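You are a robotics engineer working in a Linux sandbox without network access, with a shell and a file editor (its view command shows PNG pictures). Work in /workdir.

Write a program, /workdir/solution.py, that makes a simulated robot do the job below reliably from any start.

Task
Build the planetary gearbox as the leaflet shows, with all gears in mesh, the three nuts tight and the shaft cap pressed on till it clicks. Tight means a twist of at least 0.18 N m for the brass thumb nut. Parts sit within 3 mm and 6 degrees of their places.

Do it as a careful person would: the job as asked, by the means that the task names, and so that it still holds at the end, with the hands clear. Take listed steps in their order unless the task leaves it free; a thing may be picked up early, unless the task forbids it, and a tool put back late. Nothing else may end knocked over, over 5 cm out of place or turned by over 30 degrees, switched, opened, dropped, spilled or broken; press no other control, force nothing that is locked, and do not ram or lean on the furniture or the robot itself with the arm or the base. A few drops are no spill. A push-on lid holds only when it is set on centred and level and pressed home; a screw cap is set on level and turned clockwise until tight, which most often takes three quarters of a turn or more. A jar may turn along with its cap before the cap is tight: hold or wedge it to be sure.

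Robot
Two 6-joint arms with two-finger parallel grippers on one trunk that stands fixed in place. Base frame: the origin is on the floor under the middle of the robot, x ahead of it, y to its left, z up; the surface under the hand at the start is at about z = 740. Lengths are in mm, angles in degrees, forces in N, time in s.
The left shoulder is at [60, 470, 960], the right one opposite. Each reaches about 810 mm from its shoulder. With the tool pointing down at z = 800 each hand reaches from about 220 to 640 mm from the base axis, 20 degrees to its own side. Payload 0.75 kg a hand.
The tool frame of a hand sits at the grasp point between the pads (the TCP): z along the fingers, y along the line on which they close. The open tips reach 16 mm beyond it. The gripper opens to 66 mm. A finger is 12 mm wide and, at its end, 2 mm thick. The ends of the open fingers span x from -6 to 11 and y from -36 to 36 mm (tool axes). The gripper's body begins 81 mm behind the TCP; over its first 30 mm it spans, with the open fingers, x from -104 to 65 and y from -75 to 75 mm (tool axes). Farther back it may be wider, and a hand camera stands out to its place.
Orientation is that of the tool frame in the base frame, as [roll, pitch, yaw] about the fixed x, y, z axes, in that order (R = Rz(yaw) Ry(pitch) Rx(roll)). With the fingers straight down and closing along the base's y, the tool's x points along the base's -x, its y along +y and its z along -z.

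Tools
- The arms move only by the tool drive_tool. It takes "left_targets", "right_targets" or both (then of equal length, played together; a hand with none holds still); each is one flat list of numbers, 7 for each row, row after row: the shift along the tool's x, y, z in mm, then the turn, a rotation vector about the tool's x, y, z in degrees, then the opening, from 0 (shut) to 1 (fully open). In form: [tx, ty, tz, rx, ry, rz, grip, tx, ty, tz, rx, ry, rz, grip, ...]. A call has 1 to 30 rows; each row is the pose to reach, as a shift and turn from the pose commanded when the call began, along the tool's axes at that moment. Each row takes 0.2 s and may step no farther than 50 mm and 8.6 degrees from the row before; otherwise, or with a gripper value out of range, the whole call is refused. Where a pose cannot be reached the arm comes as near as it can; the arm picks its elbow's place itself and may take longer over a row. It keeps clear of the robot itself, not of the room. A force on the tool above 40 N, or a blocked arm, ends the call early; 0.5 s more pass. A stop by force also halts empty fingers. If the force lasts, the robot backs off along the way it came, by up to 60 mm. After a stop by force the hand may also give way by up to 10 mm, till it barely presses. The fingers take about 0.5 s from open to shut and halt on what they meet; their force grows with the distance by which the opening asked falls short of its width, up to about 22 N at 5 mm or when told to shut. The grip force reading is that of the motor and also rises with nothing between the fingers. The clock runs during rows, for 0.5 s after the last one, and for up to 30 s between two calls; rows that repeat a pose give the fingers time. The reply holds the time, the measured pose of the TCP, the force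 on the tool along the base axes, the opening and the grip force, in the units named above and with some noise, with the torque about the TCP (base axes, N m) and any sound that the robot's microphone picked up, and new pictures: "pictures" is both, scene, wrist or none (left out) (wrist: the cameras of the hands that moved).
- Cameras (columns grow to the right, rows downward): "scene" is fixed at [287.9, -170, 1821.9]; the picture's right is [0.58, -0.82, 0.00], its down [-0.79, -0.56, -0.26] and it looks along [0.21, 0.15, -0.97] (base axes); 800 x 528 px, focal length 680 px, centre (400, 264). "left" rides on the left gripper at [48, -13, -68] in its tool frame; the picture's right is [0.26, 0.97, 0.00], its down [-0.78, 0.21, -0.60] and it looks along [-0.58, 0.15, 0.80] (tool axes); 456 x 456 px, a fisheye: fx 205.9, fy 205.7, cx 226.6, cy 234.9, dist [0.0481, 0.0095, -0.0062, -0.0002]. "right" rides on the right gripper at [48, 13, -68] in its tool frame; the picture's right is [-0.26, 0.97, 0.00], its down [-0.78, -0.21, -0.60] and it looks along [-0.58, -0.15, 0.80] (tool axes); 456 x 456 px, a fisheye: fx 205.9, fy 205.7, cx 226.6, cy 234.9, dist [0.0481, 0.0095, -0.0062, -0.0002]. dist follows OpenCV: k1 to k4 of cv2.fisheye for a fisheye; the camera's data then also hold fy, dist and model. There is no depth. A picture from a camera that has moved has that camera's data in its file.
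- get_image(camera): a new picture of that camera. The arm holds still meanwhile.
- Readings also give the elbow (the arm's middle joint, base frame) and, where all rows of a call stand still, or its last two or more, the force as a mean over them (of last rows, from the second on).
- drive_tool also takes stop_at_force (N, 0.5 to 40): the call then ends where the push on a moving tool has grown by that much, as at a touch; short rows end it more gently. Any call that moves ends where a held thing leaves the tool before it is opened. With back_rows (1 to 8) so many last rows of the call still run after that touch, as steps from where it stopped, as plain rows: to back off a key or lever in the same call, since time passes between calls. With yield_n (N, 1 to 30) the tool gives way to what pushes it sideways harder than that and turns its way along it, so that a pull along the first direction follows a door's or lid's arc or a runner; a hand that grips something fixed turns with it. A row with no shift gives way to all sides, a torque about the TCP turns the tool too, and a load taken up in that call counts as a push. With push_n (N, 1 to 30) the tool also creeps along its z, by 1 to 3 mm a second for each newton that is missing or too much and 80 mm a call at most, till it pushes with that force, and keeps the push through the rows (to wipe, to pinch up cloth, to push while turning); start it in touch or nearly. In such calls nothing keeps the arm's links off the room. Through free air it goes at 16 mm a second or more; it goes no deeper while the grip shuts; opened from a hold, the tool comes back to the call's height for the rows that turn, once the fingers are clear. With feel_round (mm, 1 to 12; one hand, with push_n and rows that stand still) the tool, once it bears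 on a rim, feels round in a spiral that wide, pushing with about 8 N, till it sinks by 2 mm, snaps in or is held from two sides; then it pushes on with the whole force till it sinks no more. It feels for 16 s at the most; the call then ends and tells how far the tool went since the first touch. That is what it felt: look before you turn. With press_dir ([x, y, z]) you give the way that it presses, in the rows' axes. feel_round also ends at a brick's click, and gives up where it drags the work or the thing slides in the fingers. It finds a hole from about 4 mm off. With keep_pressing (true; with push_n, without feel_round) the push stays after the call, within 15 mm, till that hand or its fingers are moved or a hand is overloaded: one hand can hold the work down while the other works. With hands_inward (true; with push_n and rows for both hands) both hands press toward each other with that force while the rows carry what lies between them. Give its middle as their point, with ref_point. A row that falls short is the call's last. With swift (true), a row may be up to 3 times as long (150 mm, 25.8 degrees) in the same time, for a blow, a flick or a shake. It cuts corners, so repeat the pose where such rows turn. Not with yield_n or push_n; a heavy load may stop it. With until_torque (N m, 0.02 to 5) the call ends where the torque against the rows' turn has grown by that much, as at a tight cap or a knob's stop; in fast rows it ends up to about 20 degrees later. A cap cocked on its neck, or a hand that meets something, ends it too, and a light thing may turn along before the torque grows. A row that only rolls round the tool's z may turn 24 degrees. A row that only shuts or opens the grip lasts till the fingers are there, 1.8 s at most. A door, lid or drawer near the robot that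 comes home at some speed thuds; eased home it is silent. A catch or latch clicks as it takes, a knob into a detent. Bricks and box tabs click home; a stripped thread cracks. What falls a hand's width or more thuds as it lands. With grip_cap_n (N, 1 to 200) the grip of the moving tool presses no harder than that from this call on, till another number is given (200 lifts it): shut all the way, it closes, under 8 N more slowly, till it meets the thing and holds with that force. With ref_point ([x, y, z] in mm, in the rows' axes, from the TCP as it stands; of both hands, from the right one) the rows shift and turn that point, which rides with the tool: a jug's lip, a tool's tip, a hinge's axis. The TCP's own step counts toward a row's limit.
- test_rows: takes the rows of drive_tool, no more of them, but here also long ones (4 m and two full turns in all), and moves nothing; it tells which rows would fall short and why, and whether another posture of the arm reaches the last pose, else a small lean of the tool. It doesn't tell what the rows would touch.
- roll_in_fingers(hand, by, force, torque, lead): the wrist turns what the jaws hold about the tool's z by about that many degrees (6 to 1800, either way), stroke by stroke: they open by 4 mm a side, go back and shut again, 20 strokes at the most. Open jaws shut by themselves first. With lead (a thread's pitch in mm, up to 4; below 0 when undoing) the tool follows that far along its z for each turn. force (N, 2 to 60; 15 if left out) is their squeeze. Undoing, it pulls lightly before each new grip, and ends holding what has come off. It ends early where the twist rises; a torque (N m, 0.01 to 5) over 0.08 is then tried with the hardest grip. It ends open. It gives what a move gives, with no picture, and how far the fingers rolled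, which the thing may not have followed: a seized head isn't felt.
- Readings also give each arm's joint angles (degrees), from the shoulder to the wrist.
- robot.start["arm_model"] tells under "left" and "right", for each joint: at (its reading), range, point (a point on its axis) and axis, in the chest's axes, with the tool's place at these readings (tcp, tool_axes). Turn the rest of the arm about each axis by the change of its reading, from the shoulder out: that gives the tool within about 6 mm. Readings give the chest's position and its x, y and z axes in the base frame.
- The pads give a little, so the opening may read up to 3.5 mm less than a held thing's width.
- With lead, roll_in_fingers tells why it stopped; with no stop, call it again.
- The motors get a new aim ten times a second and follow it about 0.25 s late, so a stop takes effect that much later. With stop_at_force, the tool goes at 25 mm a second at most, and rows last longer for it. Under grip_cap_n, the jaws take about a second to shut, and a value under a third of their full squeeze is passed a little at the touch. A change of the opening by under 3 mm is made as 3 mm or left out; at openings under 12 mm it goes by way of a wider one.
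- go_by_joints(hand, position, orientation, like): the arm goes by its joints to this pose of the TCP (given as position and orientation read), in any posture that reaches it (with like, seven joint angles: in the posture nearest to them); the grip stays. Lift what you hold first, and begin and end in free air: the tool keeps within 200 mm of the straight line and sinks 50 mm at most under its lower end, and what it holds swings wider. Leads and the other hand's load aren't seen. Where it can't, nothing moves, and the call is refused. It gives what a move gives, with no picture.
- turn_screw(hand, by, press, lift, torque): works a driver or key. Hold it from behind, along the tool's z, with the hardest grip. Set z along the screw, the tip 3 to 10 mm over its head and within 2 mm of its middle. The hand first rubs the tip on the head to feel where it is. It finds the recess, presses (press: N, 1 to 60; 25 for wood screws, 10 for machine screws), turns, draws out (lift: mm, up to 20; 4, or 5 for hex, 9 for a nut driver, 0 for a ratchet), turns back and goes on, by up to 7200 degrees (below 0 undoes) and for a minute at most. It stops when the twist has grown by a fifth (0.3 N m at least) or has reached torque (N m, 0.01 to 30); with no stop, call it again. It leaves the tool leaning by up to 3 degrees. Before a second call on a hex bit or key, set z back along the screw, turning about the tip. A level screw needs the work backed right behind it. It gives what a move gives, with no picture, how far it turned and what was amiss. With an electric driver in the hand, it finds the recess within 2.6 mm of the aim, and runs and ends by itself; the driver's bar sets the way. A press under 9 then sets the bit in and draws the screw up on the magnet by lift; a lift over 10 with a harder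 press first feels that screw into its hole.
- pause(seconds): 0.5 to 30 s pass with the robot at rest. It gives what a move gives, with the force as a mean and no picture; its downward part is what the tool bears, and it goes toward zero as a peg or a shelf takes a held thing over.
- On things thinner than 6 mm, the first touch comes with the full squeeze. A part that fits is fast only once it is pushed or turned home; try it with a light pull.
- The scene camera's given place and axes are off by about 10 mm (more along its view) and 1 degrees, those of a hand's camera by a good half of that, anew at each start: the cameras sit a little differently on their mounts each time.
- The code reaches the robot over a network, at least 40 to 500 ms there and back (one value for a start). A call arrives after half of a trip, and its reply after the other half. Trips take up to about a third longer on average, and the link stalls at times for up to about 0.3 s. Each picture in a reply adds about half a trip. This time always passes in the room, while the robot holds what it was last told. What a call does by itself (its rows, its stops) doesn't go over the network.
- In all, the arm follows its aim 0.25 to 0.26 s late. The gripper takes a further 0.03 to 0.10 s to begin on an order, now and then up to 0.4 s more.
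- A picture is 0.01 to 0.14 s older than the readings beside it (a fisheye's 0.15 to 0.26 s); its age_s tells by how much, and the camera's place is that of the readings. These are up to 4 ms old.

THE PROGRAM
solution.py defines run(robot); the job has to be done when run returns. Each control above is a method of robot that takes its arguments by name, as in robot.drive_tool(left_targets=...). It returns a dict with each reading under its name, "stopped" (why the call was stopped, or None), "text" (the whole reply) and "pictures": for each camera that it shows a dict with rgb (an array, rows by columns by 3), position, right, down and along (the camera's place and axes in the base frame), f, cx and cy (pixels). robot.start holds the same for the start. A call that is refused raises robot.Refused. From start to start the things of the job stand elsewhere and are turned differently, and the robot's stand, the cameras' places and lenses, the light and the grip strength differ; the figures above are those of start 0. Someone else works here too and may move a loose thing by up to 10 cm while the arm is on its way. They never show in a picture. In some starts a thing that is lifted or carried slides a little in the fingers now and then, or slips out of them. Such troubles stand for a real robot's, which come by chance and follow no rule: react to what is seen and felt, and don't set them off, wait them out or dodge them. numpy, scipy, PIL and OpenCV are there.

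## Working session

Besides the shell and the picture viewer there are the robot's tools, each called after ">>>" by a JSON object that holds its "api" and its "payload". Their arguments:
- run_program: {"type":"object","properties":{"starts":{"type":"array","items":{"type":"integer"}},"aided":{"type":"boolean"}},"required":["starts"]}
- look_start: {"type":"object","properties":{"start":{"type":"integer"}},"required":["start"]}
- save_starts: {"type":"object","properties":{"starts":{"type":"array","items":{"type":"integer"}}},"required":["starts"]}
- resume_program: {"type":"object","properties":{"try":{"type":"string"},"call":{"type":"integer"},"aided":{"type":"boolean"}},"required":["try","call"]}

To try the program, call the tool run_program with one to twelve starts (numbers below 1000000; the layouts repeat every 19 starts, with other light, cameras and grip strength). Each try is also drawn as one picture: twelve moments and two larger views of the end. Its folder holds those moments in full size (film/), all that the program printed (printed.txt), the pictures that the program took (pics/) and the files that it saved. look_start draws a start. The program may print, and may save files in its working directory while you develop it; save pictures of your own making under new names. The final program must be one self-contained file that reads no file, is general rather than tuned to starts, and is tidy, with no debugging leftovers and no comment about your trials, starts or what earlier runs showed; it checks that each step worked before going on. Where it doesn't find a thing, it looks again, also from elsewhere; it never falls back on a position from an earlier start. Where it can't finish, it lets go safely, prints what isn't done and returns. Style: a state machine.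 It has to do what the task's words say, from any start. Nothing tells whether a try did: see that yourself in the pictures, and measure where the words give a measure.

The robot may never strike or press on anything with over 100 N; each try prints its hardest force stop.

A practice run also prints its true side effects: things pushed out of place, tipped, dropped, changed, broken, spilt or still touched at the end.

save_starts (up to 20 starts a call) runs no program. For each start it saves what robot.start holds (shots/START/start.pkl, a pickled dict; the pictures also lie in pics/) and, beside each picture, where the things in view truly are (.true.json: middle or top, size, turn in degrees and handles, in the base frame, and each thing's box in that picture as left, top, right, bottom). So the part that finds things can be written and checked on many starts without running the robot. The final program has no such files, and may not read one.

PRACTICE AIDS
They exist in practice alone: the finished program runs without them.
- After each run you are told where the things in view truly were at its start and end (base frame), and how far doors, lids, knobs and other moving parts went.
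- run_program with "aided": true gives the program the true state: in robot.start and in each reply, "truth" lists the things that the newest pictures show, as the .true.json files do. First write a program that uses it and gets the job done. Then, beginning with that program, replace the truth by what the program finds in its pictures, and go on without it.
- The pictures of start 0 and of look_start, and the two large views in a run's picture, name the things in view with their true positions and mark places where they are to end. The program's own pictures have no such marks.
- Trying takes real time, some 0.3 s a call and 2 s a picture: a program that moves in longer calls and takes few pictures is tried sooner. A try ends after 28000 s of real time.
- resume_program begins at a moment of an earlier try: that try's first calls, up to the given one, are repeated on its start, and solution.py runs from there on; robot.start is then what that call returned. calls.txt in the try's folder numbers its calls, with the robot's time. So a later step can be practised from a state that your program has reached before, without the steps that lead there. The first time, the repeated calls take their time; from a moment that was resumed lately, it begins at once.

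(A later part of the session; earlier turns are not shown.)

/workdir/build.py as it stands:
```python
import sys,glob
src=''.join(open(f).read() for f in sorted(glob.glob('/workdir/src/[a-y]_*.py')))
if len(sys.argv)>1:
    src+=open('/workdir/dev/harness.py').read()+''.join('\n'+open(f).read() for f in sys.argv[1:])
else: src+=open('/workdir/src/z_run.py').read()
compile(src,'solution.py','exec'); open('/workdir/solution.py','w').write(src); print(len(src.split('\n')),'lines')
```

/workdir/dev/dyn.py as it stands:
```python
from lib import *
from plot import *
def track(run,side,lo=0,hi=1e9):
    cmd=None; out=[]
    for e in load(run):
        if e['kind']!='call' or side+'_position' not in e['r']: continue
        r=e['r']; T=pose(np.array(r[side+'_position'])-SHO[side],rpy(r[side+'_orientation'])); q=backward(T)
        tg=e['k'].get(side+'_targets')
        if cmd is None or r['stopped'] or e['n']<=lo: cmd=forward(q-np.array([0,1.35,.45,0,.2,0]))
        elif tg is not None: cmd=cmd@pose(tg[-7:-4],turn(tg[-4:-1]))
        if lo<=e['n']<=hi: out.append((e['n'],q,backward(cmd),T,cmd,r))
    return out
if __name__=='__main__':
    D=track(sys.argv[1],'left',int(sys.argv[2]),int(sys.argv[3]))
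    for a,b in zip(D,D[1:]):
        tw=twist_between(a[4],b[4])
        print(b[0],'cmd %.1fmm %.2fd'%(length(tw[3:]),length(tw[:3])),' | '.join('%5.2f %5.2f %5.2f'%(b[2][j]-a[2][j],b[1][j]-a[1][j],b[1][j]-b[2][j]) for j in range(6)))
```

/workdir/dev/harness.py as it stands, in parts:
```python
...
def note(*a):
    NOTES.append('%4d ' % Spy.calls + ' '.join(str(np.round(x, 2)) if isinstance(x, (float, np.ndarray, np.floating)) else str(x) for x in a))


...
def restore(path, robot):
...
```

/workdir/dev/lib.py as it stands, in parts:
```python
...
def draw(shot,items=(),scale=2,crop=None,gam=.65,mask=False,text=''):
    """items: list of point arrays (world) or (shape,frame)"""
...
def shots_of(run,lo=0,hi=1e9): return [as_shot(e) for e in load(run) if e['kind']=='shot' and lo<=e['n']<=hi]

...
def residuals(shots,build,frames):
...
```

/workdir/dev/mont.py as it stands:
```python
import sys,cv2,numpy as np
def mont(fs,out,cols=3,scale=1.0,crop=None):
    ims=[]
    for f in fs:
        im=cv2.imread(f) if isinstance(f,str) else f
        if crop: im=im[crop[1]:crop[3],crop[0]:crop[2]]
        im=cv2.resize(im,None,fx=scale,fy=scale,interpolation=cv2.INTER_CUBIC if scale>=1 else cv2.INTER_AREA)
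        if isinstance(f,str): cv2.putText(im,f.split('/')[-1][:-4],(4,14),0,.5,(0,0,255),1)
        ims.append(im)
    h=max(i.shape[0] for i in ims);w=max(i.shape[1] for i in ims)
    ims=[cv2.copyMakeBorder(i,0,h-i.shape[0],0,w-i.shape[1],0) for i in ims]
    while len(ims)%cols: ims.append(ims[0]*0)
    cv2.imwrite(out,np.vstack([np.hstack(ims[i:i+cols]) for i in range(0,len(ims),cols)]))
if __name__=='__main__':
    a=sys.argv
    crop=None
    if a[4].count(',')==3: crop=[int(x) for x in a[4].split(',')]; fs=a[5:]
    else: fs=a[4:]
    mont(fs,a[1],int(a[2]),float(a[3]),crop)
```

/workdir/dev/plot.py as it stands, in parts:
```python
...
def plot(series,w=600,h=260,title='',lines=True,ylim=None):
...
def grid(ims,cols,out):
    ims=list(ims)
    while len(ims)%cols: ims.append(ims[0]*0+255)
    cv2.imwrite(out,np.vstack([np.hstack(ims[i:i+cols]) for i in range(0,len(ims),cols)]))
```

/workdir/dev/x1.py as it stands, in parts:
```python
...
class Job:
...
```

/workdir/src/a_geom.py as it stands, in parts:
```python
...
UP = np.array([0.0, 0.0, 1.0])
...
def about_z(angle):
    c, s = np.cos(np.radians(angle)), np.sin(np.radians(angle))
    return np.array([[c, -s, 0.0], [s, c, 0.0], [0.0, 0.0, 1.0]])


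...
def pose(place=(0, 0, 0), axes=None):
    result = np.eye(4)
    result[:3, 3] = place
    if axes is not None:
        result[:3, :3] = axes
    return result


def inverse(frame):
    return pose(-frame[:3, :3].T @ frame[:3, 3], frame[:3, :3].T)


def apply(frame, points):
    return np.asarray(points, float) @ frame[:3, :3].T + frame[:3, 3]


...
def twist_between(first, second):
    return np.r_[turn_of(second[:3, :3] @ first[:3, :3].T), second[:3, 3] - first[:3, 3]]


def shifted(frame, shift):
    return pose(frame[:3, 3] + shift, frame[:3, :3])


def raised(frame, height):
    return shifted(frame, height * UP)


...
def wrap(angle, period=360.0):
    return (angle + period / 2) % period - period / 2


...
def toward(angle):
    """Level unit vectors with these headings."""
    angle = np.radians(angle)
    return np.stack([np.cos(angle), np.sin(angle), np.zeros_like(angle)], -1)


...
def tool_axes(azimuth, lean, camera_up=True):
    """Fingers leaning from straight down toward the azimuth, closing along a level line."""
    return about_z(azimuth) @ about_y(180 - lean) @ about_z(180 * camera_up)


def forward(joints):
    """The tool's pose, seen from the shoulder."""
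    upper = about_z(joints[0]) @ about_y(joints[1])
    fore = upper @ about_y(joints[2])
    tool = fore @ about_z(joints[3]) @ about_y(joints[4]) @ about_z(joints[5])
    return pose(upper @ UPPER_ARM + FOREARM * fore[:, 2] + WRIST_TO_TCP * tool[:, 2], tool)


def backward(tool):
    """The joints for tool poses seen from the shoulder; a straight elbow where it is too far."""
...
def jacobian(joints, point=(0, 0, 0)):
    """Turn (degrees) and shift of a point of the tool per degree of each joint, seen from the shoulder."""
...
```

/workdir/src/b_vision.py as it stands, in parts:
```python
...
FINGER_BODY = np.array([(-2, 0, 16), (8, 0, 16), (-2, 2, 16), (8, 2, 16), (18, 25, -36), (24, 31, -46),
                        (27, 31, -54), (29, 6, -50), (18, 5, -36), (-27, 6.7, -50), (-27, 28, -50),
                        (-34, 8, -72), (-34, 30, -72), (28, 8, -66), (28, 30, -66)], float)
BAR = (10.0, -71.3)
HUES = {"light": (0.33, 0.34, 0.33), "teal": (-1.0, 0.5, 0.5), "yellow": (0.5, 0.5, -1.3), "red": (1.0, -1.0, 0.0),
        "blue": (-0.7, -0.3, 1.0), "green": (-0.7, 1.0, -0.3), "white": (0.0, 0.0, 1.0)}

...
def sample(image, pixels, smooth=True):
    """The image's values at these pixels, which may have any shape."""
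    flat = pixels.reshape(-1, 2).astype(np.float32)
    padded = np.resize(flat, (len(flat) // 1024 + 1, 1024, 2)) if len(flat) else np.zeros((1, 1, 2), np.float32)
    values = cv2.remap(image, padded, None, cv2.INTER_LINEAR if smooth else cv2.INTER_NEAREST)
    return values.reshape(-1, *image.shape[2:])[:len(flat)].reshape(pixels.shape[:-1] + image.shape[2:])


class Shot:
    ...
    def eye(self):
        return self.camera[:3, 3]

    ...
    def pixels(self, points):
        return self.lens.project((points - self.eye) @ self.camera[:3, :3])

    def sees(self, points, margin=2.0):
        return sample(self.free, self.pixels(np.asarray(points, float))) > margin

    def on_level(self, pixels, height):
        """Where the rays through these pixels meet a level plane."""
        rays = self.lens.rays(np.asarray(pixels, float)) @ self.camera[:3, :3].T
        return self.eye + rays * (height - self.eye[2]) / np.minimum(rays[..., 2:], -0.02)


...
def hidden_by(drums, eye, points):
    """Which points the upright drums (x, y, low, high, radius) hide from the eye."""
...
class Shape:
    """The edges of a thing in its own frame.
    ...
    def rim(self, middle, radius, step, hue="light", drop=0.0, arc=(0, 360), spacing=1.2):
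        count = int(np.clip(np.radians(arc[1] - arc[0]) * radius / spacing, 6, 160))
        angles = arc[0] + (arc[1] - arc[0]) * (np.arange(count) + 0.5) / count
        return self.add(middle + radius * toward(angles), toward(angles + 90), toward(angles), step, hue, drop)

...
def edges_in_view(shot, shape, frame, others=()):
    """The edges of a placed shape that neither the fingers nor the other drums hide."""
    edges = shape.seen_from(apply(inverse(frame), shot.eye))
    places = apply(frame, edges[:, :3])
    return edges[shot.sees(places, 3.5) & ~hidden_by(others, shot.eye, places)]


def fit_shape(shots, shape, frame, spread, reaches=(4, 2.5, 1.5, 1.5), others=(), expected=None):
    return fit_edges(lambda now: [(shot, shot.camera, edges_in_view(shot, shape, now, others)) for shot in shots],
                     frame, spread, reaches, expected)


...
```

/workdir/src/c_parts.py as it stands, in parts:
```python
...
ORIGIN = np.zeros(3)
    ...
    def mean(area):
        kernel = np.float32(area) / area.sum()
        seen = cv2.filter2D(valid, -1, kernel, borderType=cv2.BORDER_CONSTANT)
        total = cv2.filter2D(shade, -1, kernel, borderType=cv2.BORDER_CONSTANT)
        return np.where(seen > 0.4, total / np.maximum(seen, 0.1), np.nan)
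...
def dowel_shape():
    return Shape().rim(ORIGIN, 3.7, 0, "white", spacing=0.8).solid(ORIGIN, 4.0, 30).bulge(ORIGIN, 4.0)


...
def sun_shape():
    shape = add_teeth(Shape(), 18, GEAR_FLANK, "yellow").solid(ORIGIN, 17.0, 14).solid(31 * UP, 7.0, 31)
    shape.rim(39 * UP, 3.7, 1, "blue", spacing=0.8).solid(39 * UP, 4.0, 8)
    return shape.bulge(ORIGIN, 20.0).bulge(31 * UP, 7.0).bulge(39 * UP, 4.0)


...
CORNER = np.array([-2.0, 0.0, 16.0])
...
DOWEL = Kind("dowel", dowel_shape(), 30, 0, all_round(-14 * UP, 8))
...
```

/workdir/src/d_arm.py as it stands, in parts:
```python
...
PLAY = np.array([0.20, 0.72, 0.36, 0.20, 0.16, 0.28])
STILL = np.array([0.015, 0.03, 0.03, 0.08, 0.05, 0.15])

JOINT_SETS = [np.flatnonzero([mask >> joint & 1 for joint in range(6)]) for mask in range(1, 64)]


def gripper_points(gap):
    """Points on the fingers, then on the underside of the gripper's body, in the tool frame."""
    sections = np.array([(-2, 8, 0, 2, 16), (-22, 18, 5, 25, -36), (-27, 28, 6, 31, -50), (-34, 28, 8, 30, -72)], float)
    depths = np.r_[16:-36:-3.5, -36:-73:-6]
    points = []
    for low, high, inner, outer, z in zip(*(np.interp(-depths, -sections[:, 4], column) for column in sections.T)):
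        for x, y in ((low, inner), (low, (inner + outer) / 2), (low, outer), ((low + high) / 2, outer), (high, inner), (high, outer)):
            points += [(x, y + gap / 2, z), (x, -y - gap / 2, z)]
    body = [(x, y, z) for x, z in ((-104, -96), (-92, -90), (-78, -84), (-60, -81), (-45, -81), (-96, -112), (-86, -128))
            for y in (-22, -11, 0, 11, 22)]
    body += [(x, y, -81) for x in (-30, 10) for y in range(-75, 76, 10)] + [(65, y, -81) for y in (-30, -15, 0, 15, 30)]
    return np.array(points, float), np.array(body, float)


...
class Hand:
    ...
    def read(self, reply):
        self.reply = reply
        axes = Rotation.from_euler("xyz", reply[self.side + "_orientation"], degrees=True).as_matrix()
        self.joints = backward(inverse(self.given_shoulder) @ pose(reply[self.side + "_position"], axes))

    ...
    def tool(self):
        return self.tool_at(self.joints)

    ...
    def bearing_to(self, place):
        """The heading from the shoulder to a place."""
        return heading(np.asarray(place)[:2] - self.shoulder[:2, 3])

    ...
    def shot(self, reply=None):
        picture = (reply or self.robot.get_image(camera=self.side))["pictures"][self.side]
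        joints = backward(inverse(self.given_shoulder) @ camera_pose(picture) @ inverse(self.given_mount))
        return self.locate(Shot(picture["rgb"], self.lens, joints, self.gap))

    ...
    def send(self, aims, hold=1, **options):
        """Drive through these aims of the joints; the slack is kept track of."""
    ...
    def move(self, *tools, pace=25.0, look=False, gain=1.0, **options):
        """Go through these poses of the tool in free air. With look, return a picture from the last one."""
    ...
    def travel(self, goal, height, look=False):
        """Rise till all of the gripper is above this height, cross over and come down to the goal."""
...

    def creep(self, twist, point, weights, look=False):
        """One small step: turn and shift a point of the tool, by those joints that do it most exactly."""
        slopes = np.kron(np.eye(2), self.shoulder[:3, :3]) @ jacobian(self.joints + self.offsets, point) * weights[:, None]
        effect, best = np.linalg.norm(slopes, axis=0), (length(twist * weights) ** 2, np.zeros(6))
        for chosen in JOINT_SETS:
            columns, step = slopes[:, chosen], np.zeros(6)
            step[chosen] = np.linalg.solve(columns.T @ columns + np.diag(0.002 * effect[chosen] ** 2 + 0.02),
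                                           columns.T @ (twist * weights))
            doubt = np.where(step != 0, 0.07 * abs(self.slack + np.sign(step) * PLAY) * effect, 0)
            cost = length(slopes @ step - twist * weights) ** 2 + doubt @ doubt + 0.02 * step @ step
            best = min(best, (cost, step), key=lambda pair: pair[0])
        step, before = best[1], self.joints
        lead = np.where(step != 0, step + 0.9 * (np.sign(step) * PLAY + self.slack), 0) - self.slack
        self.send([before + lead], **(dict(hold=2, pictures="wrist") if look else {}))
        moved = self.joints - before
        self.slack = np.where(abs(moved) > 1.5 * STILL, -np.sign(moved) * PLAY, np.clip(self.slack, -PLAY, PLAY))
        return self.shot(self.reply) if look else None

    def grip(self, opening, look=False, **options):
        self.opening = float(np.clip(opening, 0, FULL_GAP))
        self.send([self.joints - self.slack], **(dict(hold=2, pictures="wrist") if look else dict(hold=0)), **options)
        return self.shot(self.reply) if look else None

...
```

View /workdir/v/a.png

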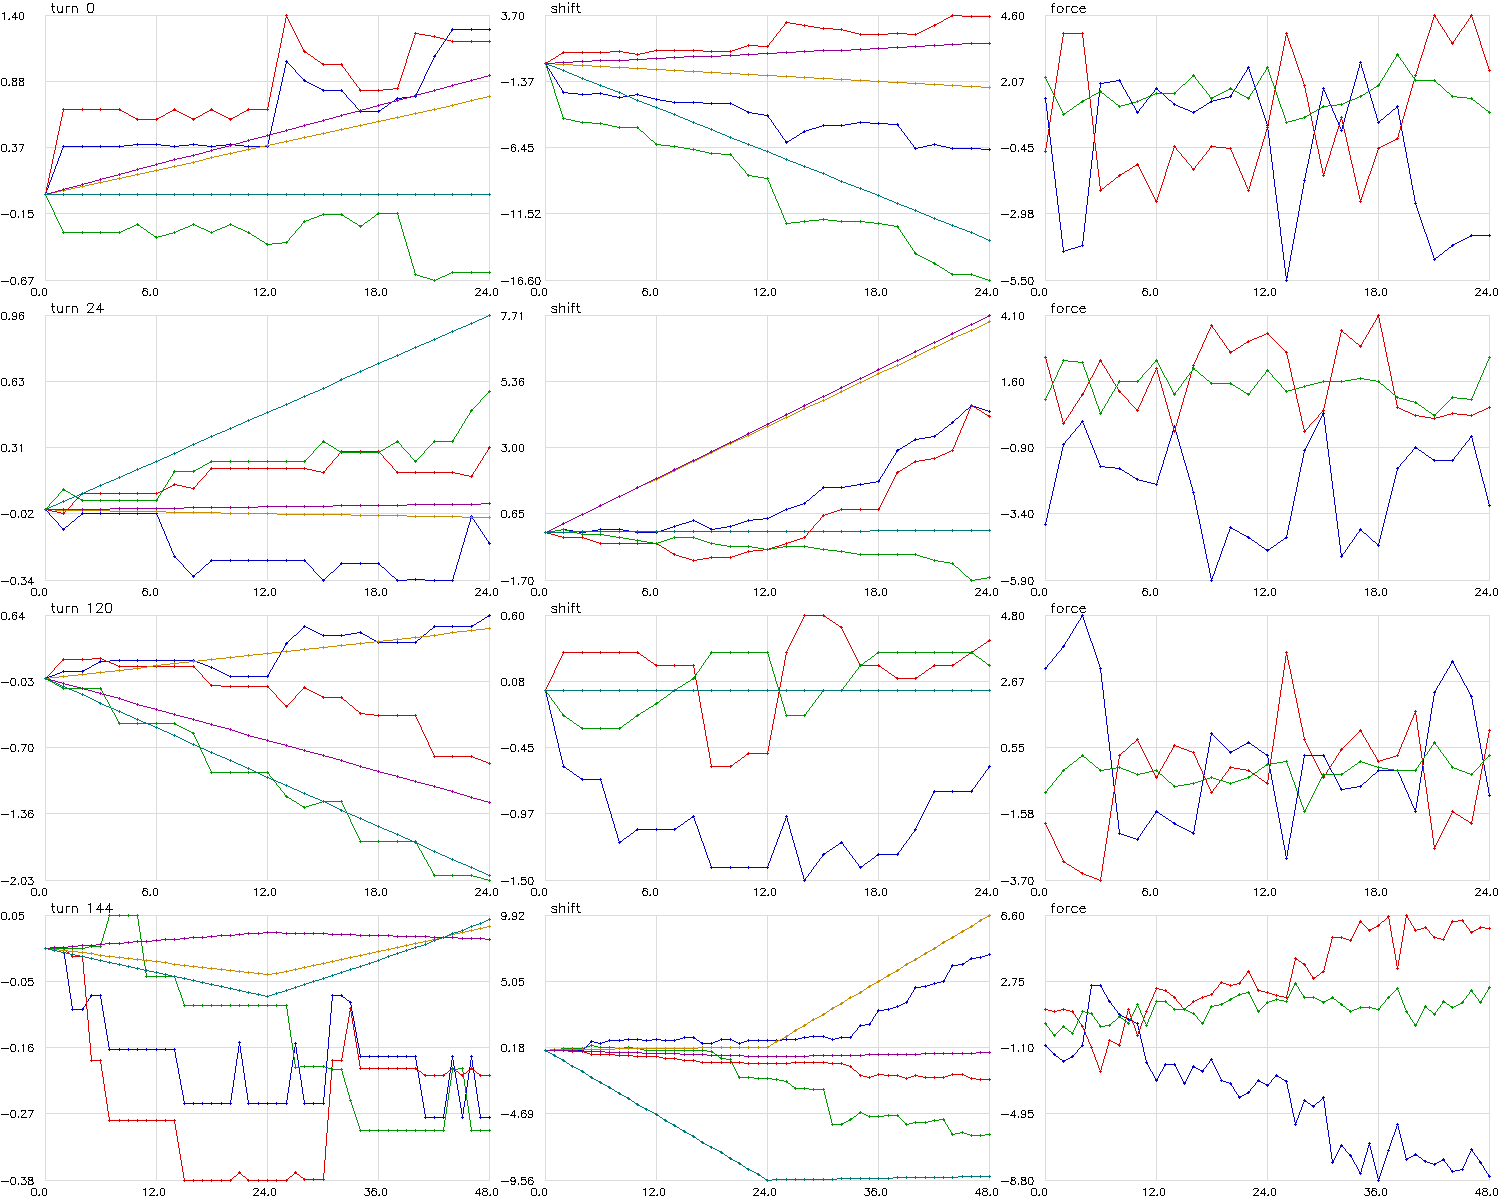

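```bash
cd /workdir; cat > dev/x2.py <<'E'
def main(robot):
    job = Job(restore('/workdir/runs/008_start0/cp_cal.pkl', robot)['hands'])
    hand = job.hands[0]
    hand.opening = 30
    goal = pose((0, 10, 120), tool_axes(-70, 37))
    hand.travel(goal, 80)
    def step(shift, rot=(0, 0, 0), rows=1, hold=0):
        s = hand.tool[:3, :3].T @ np.array(shift, float)
        r = []
        for k in list(range(1, rows + 1)) + [rows] * hold:
            r += [*(s * k / rows), *(np.array(rot, float) * k / rows), 30 / 66]
        hand.read(robot.drive_tool(left_targets=[float(v) for v in r]))
    for k in range(24): step((0, 0, -1.5))
    for k in range(24): step((0, 0, -.8))
    for k in range(24): step((0, 0, 3))
    for k in range(24): step((0, 0, -1.5), (0, 0, .7 * (-1) ** k))
    for k in range(24): step((0, 0, -1.5), rows=4)
    for k in range(24): step((0, 0, 0), (0, 0, .7 * (-1) ** k))
    for k in range(24): step((0, 0, 1.5), hold=3)
    for k in range(24): step((0, 0, 0))
E
python3 build.py dev/x0.py dev/x1.py dev/x2.py; cat > dev/t3.py <<'E'
from dyn import *
D=track(sys.argv[1],'left',23)
ims=[]
for lo in range(0,len(D)-1,24):
    d=D[lo:lo+25]
    M=np.array([twist_between(d[0][3],x[3])-twist_between(d[0][4],x[4]) for x in d])
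    ims+=[plot([M[:,k] for k in range(3)],375,250,'turn %d'%lo,ylim=(-1.2,1.2)),plot([M[:,3+k]-M[-1,3+k] for k in range(3)],375,250,'shift',ylim=(-3,3))]
    print(lo,np.diff(M[8:],axis=0).std(0))
grid(ims,4,'../v/a.png')
E
```

```text
1465 lines
```

>>> {"api": "resume_program", "payload": {"try": "008_start0", "call": 22}}

```text
start 0: the program ran to its end; ended at 245 s after 193 calls; force stops 0; side effects: none; picture: runs/018_start0/film.png
truly, at the start (base frame, mm): steel dowel middle [430.0, 150.0, 763.0], turned -90.0 degrees; planet gear middle [440.0, 395.0, 759.0], turned -90.0 degrees; steel dowel middle [488.0, 150.0, 763.0], turned -90.0 degrees; planet gear middle [445.0, 207.0, 755.0], turned -16.0 degrees; steel dowel middle [546.0, 150.0, 763.0], turned -90.0 degrees; planet gear middle [376.0, 145.0, 753.0], turned 53.0 degrees; blue bearing middle [510.0, 400.0, 757.0], turned -90.0 degrees; blue bearing middle [510.0, 340.0, 757.0], turned -90.0 degrees; blue bearing middle [510.0, 280.0, 757.0], turned -90.0 degrees; blue bearing middle [510.0, 220.0, 757.0], turned -90.0 degrees; sun gear middle [640.0, 210.0, 780.0], turned -90.0 degrees; ring gear middle [645.0, 360.0, 760.0], turned 148.0 degrees; three-armed cover middle [601.0, -320.0, 761.0], turned -90.0 degrees; hand crank middle [686.0, -87.0, 765.0], turned 92.0 degrees; brass thumb nut middle [435.0, -140.0, 758.0], turned -90.0 degrees; brass thumb nut middle [435.0, -205.0, 758.0], turned -90.0 degrees
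truly, at the end (base frame, mm): steel dowel middle [430.0, 150.0, 763.0], turned -90.0 degrees; planet gear middle [440.0, 395.0, 759.0], turned -90.0 degrees; steel dowel middle [488.0, 150.0, 763.0], turned -90.0 degrees; planet gear middle [445.0, 207.0, 755.0], turned -16.0 degrees; steel dowel middle [546.0, 150.0, 763.0], turned -90.0 degrees; planet gear middle [376.0, 145.0, 753.0], turned 53.0 degrees; blue bearing middle [510.0, 400.0, 757.0], turned -90.0 degrees; blue bearing middle [510.0, 340.0, 757.0], turned -90.0 degrees; blue bearing middle [510.0, 280.0, 757.0], turned -90.0 degrees; blue bearing middle [510.0, 220.0, 757.0], turned -90.0 degrees; sun gear middle [640.0, 210.0, 780.0], turned -90.0 degrees; ring gear middle [645.0, 360.0, 760.0], turned 148.0 degrees; three-armed cover middle [601.0, -320.0, 761.0], turned -90.0 degrees; hand crank middle [686.0, -87.0, 765.0], turned 92.0 degrees; brass thumb nut middle [435.0, -140.0, 758.0], turned -90.0 degrees; brass thumb nut middle [435.0, -205.0, 758.0], turned -90.0 degrees
calls 215 real 67 cpu 1
```

```bash
cd /workdir/dev; python3 t3.py 18:0
```

```text
0 [0.11 0.1  0.06 0.31 0.2  1.01]
24 [0.08 0.11 0.04 0.23 0.21 1.03]
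48 [0.1  0.12 0.07 0.46 0.28 0.97]
72 [0.16 0.28 0.48 0.6  0.26 0.87]
96 [0.1  0.08 0.06 0.35 0.18 1.22]
120 [0.16 0.38 0.55 0.62 0.38 0.45]
144 [0.08 0.12 0.04 0.28 0.28 1.07]
168 [0.04 0.03 0.03 0.12 0.1  0.14]
```

View /workdir/v/a.png

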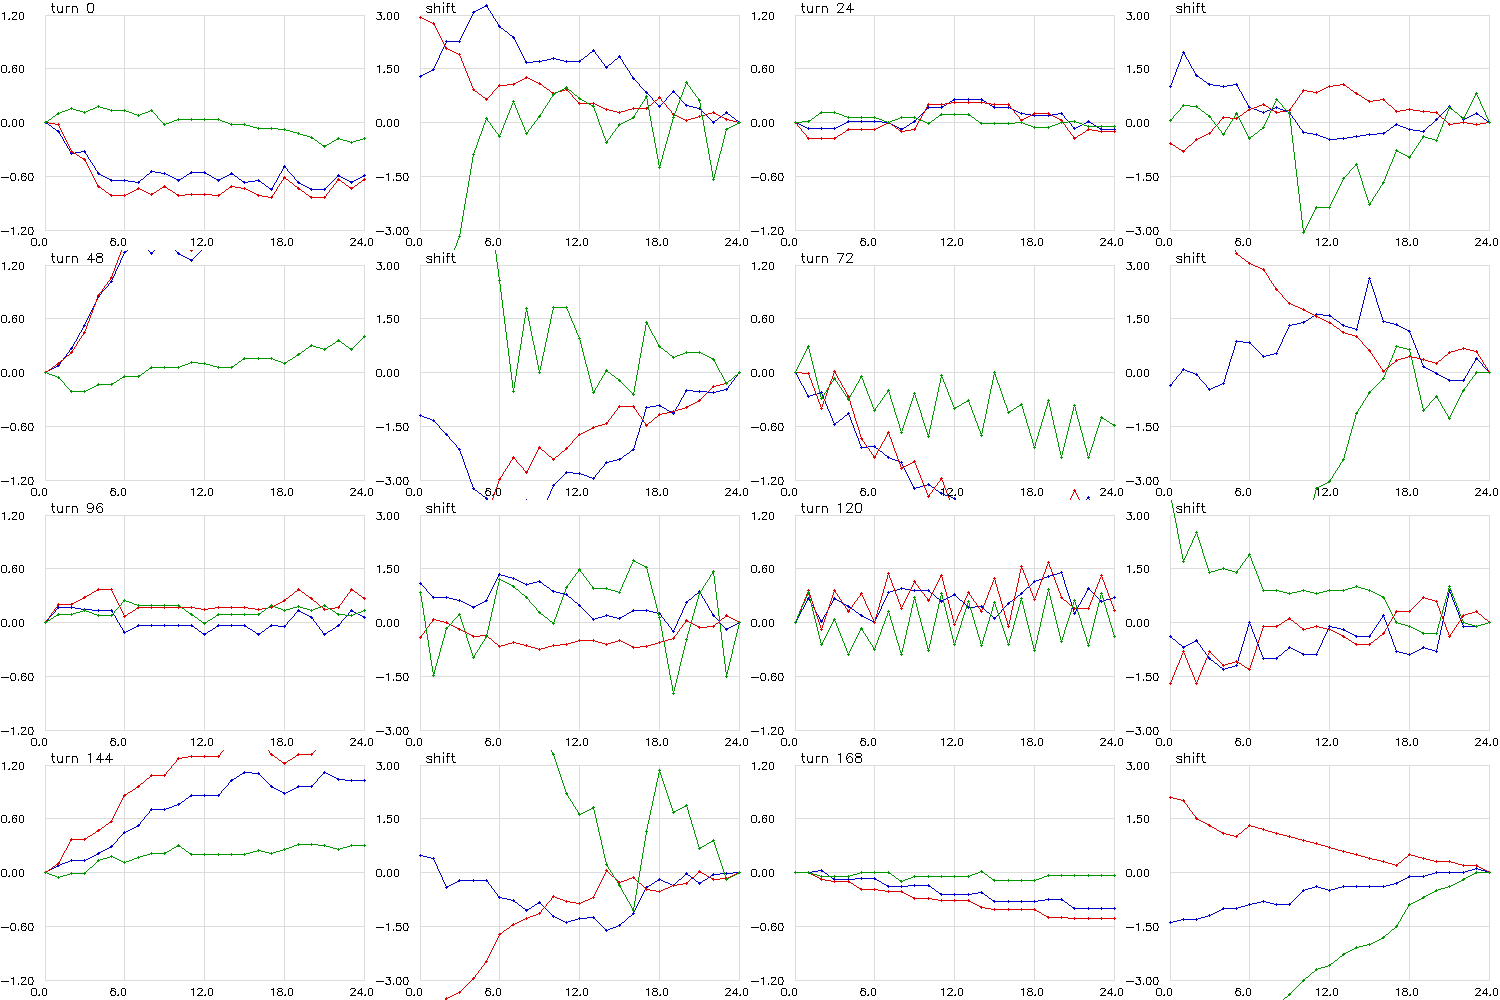

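```bash
cd /workdir/dev; python3 - <<'E'
from lib import *
S={s.n:s for s in shots_of('15:0')}
print(list(S))
ims=[]
for n,k in ((23,0),(24,0),(26,0),(35,0),(38,0),(51,0),(55,-1),(56,-1),(58,0),(60,0),(93,0),(94,0)):
    s=S[n]; m=s.e['marks'][k]; ims.append(draw(s,[m],9,(m.mean(0),20),gam=.9,text=n))
mont(ims,'../v/a.png',4,1)
E
```

```text
[23, 24, 26, 33, 35, 36, 38, 51, 52, 53, 55, 56, 57, 59, 60, 62, 65, 67, 68, 70, 86, 87, 88, 90, 91, 92, 93, 94, 96, 103, 105, 106, 108, 115, 116, 120, 121, 126, 127, 130, 131, 133, 135, 136, 137, 138, 139, 141, 144, 146, 147, 149, 167, 168, 175, 176, 181, 182, 199, 200, 202, 204, 205, 206, 207, 208, 211, 214, 216, 217, 219, 227, 228, 237, 238, 242, 243, 247, 248, 250, 252, 253, 254, 256, 257, 259, 266, 268, 269, 271, 282, 283, 284, 286, 287, 288]Traceback (most recent call last):
  File "<stdin>", line 6, in <module>
KeyError: 58
```

```bash
cd /workdir/dev; python3 - <<'E'
from lib import *
S={s.n:s for s in shots_of('15:0')}
ims=[]
for n,k in ((23,0),(24,0),(26,0),(35,0),(38,0),(51,0),(55,-1),(56,-1),(59,0),(60,0),(93,0),(94,0)):
    s=S[n]; m=s.e['marks'][k]; ims.append(draw(s,[m],9,(m.mean(0),20),gam=.9,text=n))
mont(ims,'../v/a.png',4,1)
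E
```

```text
(no output)
```

View /workdir/v/a.png

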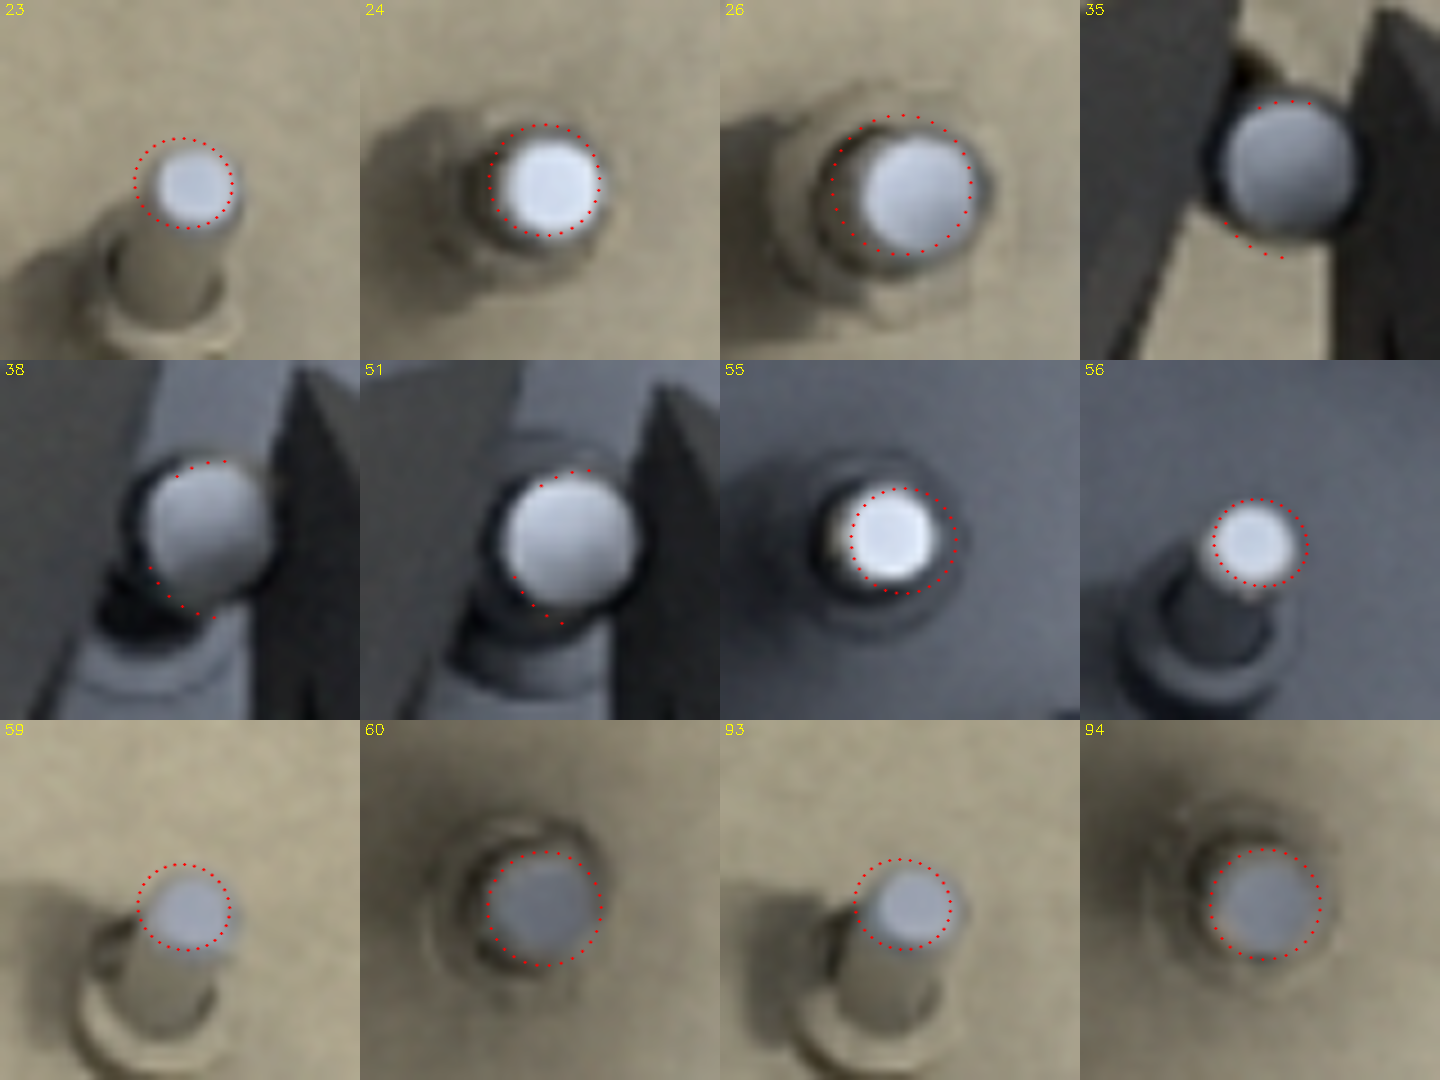

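```bash
cd /workdir; python3 - <<'E'
p='src/b_vision.py'; s=open(p).read()
s=s.replace('''"white": (0.0, 0.0, 1.0)}''','''"white": (0.0, 0.0, 1.0), "steel": (-0.9, 0.0, 1.4)}''')
s=s.replace('''BAR = (10.0''','''FINGER_FACES = ConvexHull(FINGER_BODY).equations
BAR = (10.0''')
s=s.replace('''    def on_level(self''','''    def sees_between_fingers(self, points):
        """Which points of a held part no finger stands in front of."""
        ends = np.vstack([self.mount[:3, 3], apply(inverse(self.tool), points)])
        seen = sample(np.uint8(self.lens.inside), self.pixels(points), False) > 0
        for side in (-1, 1):
            outside = (ends * (1, side, 1) - (0, self.gap / 2 + 0.3, 0)) @ FINGER_FACES[:, :3].T + FINGER_FACES[:, 3]
            fall = outside[1:] - outside[0]
            crossing = outside[1:] / np.where(abs(fall) < 1e-9, 1e-9, fall)
            seen &= np.where(fall > 0, crossing, 0).max(1).clip(0) >= np.where(fall < 0, crossing, 1).min(1)
        return seen

    def on_level(self''')
s=s.replace('''    return edges[shot.sees(places, 3.5) & ~hidden_by(others, shot.eye, places)]''','''    seen = shot.sees(places, 3.5)
    near = np.linalg.norm(places - shot.tool[:3, 3], axis=1) < 26
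    if near.any():
        seen[near] = shot.sees_between_fingers(places[near])
    return edges[seen & ~hidden_by(others, shot.eye, places)]''')
open(p,'w').write(s)
p='src/c_parts.py'; s=open(p).read()
s=s.replace('''Shape().rim(ORIGIN, 3.7, 0, "white", spacing=0.8)''','''Shape().rim(ORIGIN, 3.1, 1, "steel", spacing=0.6)''')
s=s.replace('''shape.rim(39 * UP, 3.7, 1, "blue", spacing=0.8)''','''shape.rim(39 * UP, 3.1, 1, "steel", spacing=0.8)''')
open(p,'w').write(s)

p='src/d_arm.py'; s=open(p).read()
a=s.index('    def creep('); b=s.index('    def grip(self')
s=s[:a]+'''    def glide(self, shift, point, look=False):
        """One small step of a point of the tool. The command holds no turn, as the arm is calmest so."""
        slopes = np.kron(np.eye(2), self.shoulder[:3, :3]) @ jacobian(self.joints + self.offsets, point)
        per_shift, command = np.linalg.inv(slopes)[:, 3:], shift
        for reach in (10.0, 2.0, 0.4):
            commands = command + reach * TRIAL_SHIFTS
            slacks = self.slack - commands @ per_shift.T
            misses = (np.clip(slacks, -TAKE_UP * PLAY, TAKE_UP * PLAY) - slacks - SPARE * (np.clip(self.slack, -TAKE_UP * PLAY, TAKE_UP * PLAY) - self.slack)) @ slopes[3:].T - shift
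            command = commands[np.argmin(np.square(misses * (1, 1, 0.5)).sum(1) + DOUBT * np.square(commands - shift).sum(1))]
        before, aim = self.joints, self.joints - self.slack
        self.send([backward(shifted(forward(aim), (self.shoulder[:3, :3] @ about_z(0)).T @ command))],
                  **(dict(hold=2, pictures="wrist") if look else dict(hold=0)))
        moved = self.joints - before
        likely = np.where(abs(moved) > 2 * STILL, -np.sign(moved) * PLAY, np.clip(self.slack, -PLAY, PLAY))
        self.slack += BLEND * wrap(likely - self.slack)
        return self.shot(self.reply) if look else None

'''+s[b:]
a=s.index('JOINT_SETS ='); b=s.index('def gripper_points')
s=s[:a]+'''TRIAL_SHIFTS = np.stack(np.meshgrid(*[np.linspace(-1, 1, 13)] * 3), -1).reshape(-1, 3)
TAKE_UP, SPARE, DOUBT, BLEND = 1.0, 0.0, 0.01, 0.5


'''+s[b:]
open(p,'w').write(s)
E
cat > dev/t4.py <<'E'
from lib import *
S={s.n:s for s in shots_of('15:0')}; ims=[]
for ns,p in (((23,24),(21,140,21)),((59,60),(-39,139,21)),((93,94),(-96,139,21))):
  for r in (2.9,3.1,3.3):
    b=lambda:Shape().rim(ORIGIN,r,1,'steel',spacing=.6)
    f=fit_shape([S[n] for n in ns],b(),pose(p),(.01,.01,.01,4,4,4),(4,3,2,1.5,1.5)); print(r,f.frame[:3,3],f.share,[residuals([S[n]],b,[f.frame]) for n in ns])
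  ims+=[draw(S[n],[(DOWEL.shape,f.frame)],9,(f.frame[:3,3],20),gam=.9,text=n) for n in ns]
for n in (35,38,51,67,70,86):
    s=S[n]; F=pose(apply(s.tool,CORNER)+14*UP); f=fit_shape([s],DOWEL.shape,F,(.01,.01,.01,4,4,4),(6,4,3,2,1.5,1.5)); print(f.frame[:3,3]-F[:3,3],f.share,f.count)
    ims+=[draw(s,[(DOWEL.shape,f.frame)],9,(f.frame[:3,3],20),gam=.9,text=n)]
mont(ims,'../v/a.png',4,1)
E
cd dev; python3 t4.py; cd ..
cat > dev/x2.py <<'E'
def main(robot):
    global TAKE_UP, SPARE, DOUBT, BLEND
    job = Job(restore('/workdir/runs/008_start0/cp_cal.pkl', robot)['hands'])
    hand = job.hands[0]
    hand.opening = 10
    point = CORNER + np.array([-4, 0, 5.])
    for place, az, lean in (((0, 10, 75), -70, 37), ((36, 0, 75), -27, 40), ((-60, 130, 50), -70, 35)):
        goal = pose(place, tool_axes(az, lean))
        hand.travel(raised(goal, 30), 80)
        out = toward(hand.bearing_to(place)); aside = np.cross(UP, out)
        for offset, gain in ((0, .8), (0, .5), (3.5, .6), (3.5, .6)):
            start = offset * (-out + aside)
            hand.move(shifted(goal, 25 * UP + 2.2 * start))
            hand.move(shifted(goal, 12 * UP + start), pace=10)
            log = []
            for k in range(16):
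                miss = apply(goal, point) - apply(hand.tool, point)
                log.append('%5.1f %5.1f %5.1f' % (miss @ out, miss @ aside, -miss[2]))
                if miss[2] > 2: break
                hand.glide(np.r_[gain * miss[:2], -1.4], point)
            note(offset, gain, ' |'.join(log))
E
python3 build.py dev/x0.py dev/x1.py dev/x2.py
```

```text
2.9 [ 19.31 140.83  20.06] 0.9 [{'r2.9@0': '0.05/0.06'}, {'r2.9@0': '0.12/0.18'}]
3.1 [ 19.52 140.97  19.99] 0.921875 [{'r3.1@0': '-0.13/0.22'}, {'r3.1@0': '-0.02/0.05'}]
3.3 [ 19.62 140.81  19.28] 0.8529411764705882 [{'r3.3@0': '-0.34/0.25'}, {'r3.3@0': '-0.18/0.11'}]
2.9 [-39.04 138.8   19.04] 0.75 [{'r2.9@0': '0.34/0.19'}, {'r2.9@0': '0.27/0.45'}]
3.1 [-38.88 139.06  18.88] 0.796875 [{'r3.1@0': '0.16/0.26'}, {'r3.1@0': '0.15/0.26'}]
3.3 [-38.92 139.34  19.45] 0.7941176470588235 [{'r3.3@0': '-0.03/0.39'}, {'r3.3@0': '-0.04/0.22'}]
2.9 [-96.89 138.59  19.91] 0.6666666666666666 [{'r2.9@0': '0.09/0.31'}, {'r2.9@0': '0.10/0.17'}]
3.1 [-96.72 138.85  20.08] 0.765625 [{'r3.1@0': '-0.06/0.51'}, {'r3.1@0': '0.04/0.08'}]
3.3 [-96.56 138.91  20.09] 0.7352941176470589 [{'r3.3@0': '-0.14/0.60'}, {'r3.3@0': '-0.08/0.09'}]
[-0.49  1.02 -1.38] 0.90625 29
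[-0.98  1.41 -1.8 ] 0.84375 27
[-0.87  0.96 -1.88] 1.0 32
[-1.68 -0.11 -2.8 ] 0.71875 23
[-1.69  0.26 -2.27] 0.6875 22
[-1.55  0.17 -2.14] 0.9375 30
1482 lines
```

>>> {"api": "resume_program", "payload": {"try": "008_start0", "call": 22}}

```text
start 0: the program ran to its end; ended at 230 s after 177 calls; force stops 0; side effects: none; picture: runs/019_start0/film.png
truly, at the start (base frame, mm): steel dowel middle [430.0, 150.0, 763.0], turned -90.0 degrees; planet gear middle [440.0, 395.0, 759.0], turned -90.0 degrees; steel dowel middle [488.0, 150.0, 763.0], turned -90.0 degrees; planet gear middle [445.0, 207.0, 755.0], turned -16.0 degrees; steel dowel middle [546.0, 150.0, 763.0], turned -90.0 degrees; planet gear middle [376.0, 145.0, 753.0], turned 53.0 degrees; blue bearing middle [510.0, 400.0, 757.0], turned -90.0 degrees; blue bearing middle [510.0, 340.0, 757.0], turned -90.0 degrees; blue bearing middle [510.0, 280.0, 757.0], turned -90.0 degrees; blue bearing middle [510.0, 220.0, 757.0], turned -90.0 degrees; sun gear middle [640.0, 210.0, 780.0], turned -90.0 degrees; ring gear middle [645.0, 360.0, 760.0], turned 148.0 degrees; three-armed cover middle [601.0, -320.0, 761.0], turned -90.0 degrees; hand crank middle [686.0, -87.0, 765.0], turned 92.0 degrees; brass thumb nut middle [435.0, -140.0, 758.0], turned -90.0 degrees; brass thumb nut middle [435.0, -205.0, 758.0], turned -90.0 degrees
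truly, at the end (base frame, mm): steel dowel middle [430.0, 150.0, 763.0], turned -90.0 degrees; planet gear middle [440.0, 395.0, 759.0], turned -90.0 degrees; steel dowel middle [488.0, 150.0, 763.0], turned -90.0 degrees; planet gear middle [445.0, 207.0, 755.0], turned -16.0 degrees; steel dowel middle [546.0, 150.0, 763.0], turned -90.0 degrees; planet gear middle [376.0, 145.0, 753.0], turned 53.0 degrees; blue bearing middle [510.0, 400.0, 757.0], turned -90.0 degrees; blue bearing middle [510.0, 340.0, 757.0], turned -90.0 degrees; blue bearing middle [510.0, 280.0, 757.0], turned -90.0 degrees; blue bearing middle [510.0, 220.0, 757.0], turned -90.0 degrees; sun gear middle [640.0, 210.0, 780.0], turned -90.0 degrees; ring gear middle [645.0, 360.0, 760.0], turned 148.0 degrees; three-armed cover middle [601.0, -320.0, 761.0], turned -90.0 degrees; hand crank middle [686.0, -87.0, 765.0], turned 92.0 degrees; brass thumb nut middle [435.0, -140.0, 758.0], turned -90.0 degrees; brass thumb nut middle [435.0, -205.0, 758.0], turned -90.0 degrees
calls 199 real 57 cpu 1
```

```bash
cd /workdir; cat runs/019_start0/notes.txt
```

```text
  35 0 0.8   1.4   0.3  15.5 |  1.5   1.0  11.3 |  0.8   0.7   9.1 | -0.6   0.6   9.6 | -0.8   0.4   8.9 | -0.7   0.5   7.8 |  0.9   0.5   4.5 |  2.5   1.1   1.4 |  0.6   1.5   0.3 | -0.0   1.3  -0.8 | -0.2   0.2  -2.3
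  48 0 0.5  -1.4  -0.1  15.0 | -0.1   0.2  12.5 |  0.2   0.1  11.8 |  0.2  -0.1  10.9 |  0.0   0.1  10.0 |  0.1  -0.3   7.9 |  0.3   0.2   5.5 |  0.0  -0.0   4.4 |  0.2  -0.0   3.0 |  0.5  -0.1   0.4 |  0.5  -0.2  -0.5 |  0.5   0.0  -2.9
  64 3.5 0.6   4.9  -2.9  11.6 |  2.4  -1.2  10.2 |  1.0  -0.4   9.2 |  0.9  -0.4   7.6 | -0.4  -0.8   7.0 | -0.4  -0.9   6.2 |  0.0  -0.7   2.9 | -1.4   0.1   3.4 | -1.4   0.3   3.3 | -1.5   0.5   3.4 | -1.9   0.9   3.5 | -1.9   0.7   3.0 | -1.3   0.4   1.8 | -0.2   0.3  -0.2 |  0.4   0.3  -3.5
  82 3.5 0.6   4.7  -4.2  13.1 |  1.9  -1.3  11.6 |  1.6  -1.3   9.6 |  0.3  -1.5   8.7 |  0.1  -0.6   6.4 | -0.0  -0.2   4.4 | -0.4  -0.3   3.9 | -0.8  -0.6   2.6 | -1.2  -0.4   2.4 | -1.3  -0.3   2.3 | -1.3  -0.2   2.1 | -1.7  -0.3   2.1 | -1.5  -0.5   1.7 | -0.2  -0.1  -0.3 |  0.2  -0.2  -0.6 | -0.9  -0.8  -0.1
  91 0 0.8  -2.1   2.2  13.7 |  0.6  -0.1   9.8 |  1.8  -0.0   6.6 |  1.7  -1.0   4.5 |  2.2  -1.2  -0.8 |  2.0  -2.3  -4.9
 109 0 0.5  -2.0   0.8  15.4 | -1.9   1.1  15.2 | -1.1   1.4  13.3 | -0.2   1.5  12.2 | -0.8   0.6  12.4 | -1.3   0.1  13.2 | -1.0  -0.1  12.0 | -0.3  -0.0  10.4 |  0.1  -0.3   8.6 | -0.0  -0.2   8.7 | -0.4  -0.0   8.8 | -0.4  -0.0   8.7 | -0.4  -0.0   8.1 | -0.5   0.2   7.8 | -1.1  -0.6   7.9 | -1.2  -0.3   7.7
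 127 3.5 0.6   4.0  -6.6  12.6 |  3.4  -2.1  10.4 |  1.8  -0.9  10.3 |  1.3  -0.8   7.6 |  1.2  -0.8   6.6 |  1.4  -0.6   4.2 |  0.9  -0.4   1.7 | -0.4  -0.1   0.8 | -1.5   0.8   1.6 | -1.5   1.1   1.6 | -1.1   1.1   1.6 | -1.6   1.8   2.0 | -1.5   1.9   1.8 | -0.9   1.6   0.4 | -1.0   1.4   0.4 | -1.2   1.3   0.5
 145 3.5 0.6   5.9  -4.1  12.3 |  0.8  -2.7  12.3 | -0.5  -2.6  12.6 | -0.4  -1.6  11.2 | -0.9  -1.3  11.2 | -0.5  -0.9   9.3 |  0.1   0.2   6.2 |  0.4   0.3   4.2 |  0.1   0.3   2.9 |  0.1   0.5   1.9 | -0.1   0.6   1.9 | -1.5   1.4   2.2 |  0.3   1.5  -1.4 | -0.2   0.4  -0.9 | -0.3   0.5  -1.0 | -0.3   0.5  -1.1
 155 0 0.8   0.4   0.2  11.6 |  0.8   0.2   8.9 |  1.6   0.2   6.8 |  2.6   0.4   3.3 |  1.9   0.5   1.0 |  0.9   0.2  -0.8 |  1.0   0.0  -2.5
 166 0 0.5  -0.2  -1.3  10.5 | -0.4  -1.8   9.3 | -0.2  -1.7   8.9 | -0.2  -1.4   6.6 | -0.0  -1.0   5.9 |  0.1  -0.5   5.1 |  0.7  -0.1   2.3 |  0.2  -0.1   0.8 |  0.7   0.1  -1.8 |  0.9   0.2  -2.8
 181 3.5 0.6   4.9  -3.7   9.8 |  1.3  -1.7   9.5 |  1.0   0.7   8.9 | -0.4   0.4   7.4 | -1.6  -0.0   7.7 | -1.3   0.0   7.0 | -1.2   0.5   6.8 | -0.8   0.4   6.1 | -0.5   0.5   5.7 |  0.1   1.0   3.3 |  0.3   0.9   2.2 |  0.5   1.1   0.8 |  1.5   1.3  -2.0 |  1.0   0.9  -3.6
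 199 3.5 0.6   4.2  -4.6  11.4 |  2.3  -0.7   9.4 |  1.7  -0.1   7.8 |  0.8  -0.0   6.2 |  0.1  -0.3   4.4 | -0.6  -0.3   2.3 | -2.9   0.3   3.1 | -1.6   0.4   2.0 | -1.9   0.5   1.8 | -0.4   1.0   1.0 | -0.4   0.9   0.7 | -0.4   1.0   0.7 | -0.9   1.0   0.9 | -0.7   0.9   0.2 | -0.5   0.7  -0.3 | -0.2  -0.0  -1.8
```

```bash
cd /workdir/dev; cat > t2.py <<'E'
from dyn import *
D=track(sys.argv[1],'left',int(sys.argv[2]),int(sys.argv[3]))
C=np.array([d[2] for d in D]); Q=np.array([d[1] for d in D]); 
ims=[plot([C[:,j]-C[0,j]+(Q-C).mean(0)[j]-(Q-C)[0,j],Q[:,j]-Q[0,j]],750,200,'q%d cmd blue, read red'%(j+1)) for j in range(6)]
D=track(sys.argv[1],'left',int(sys.argv[4]),int(sys.argv[5]))
C=np.array([d[2] for d in D]); Q=np.array([d[1] for d in D]); 
ims+=[plot([C[:,j]-C[0,j]+(Q-C).mean(0)[j]-(Q-C)[0,j],Q[:,j]-Q[0,j]],750,200,'q%d cmd blue, read red'%(j+1)) for j in range(6)]
grid([ims[k//2+6*(k%2)] for k in range(12)],2,'../v/a.png')
E
python3 t2.py 19:0 50 64 93 109
```

```text
(no output)
```

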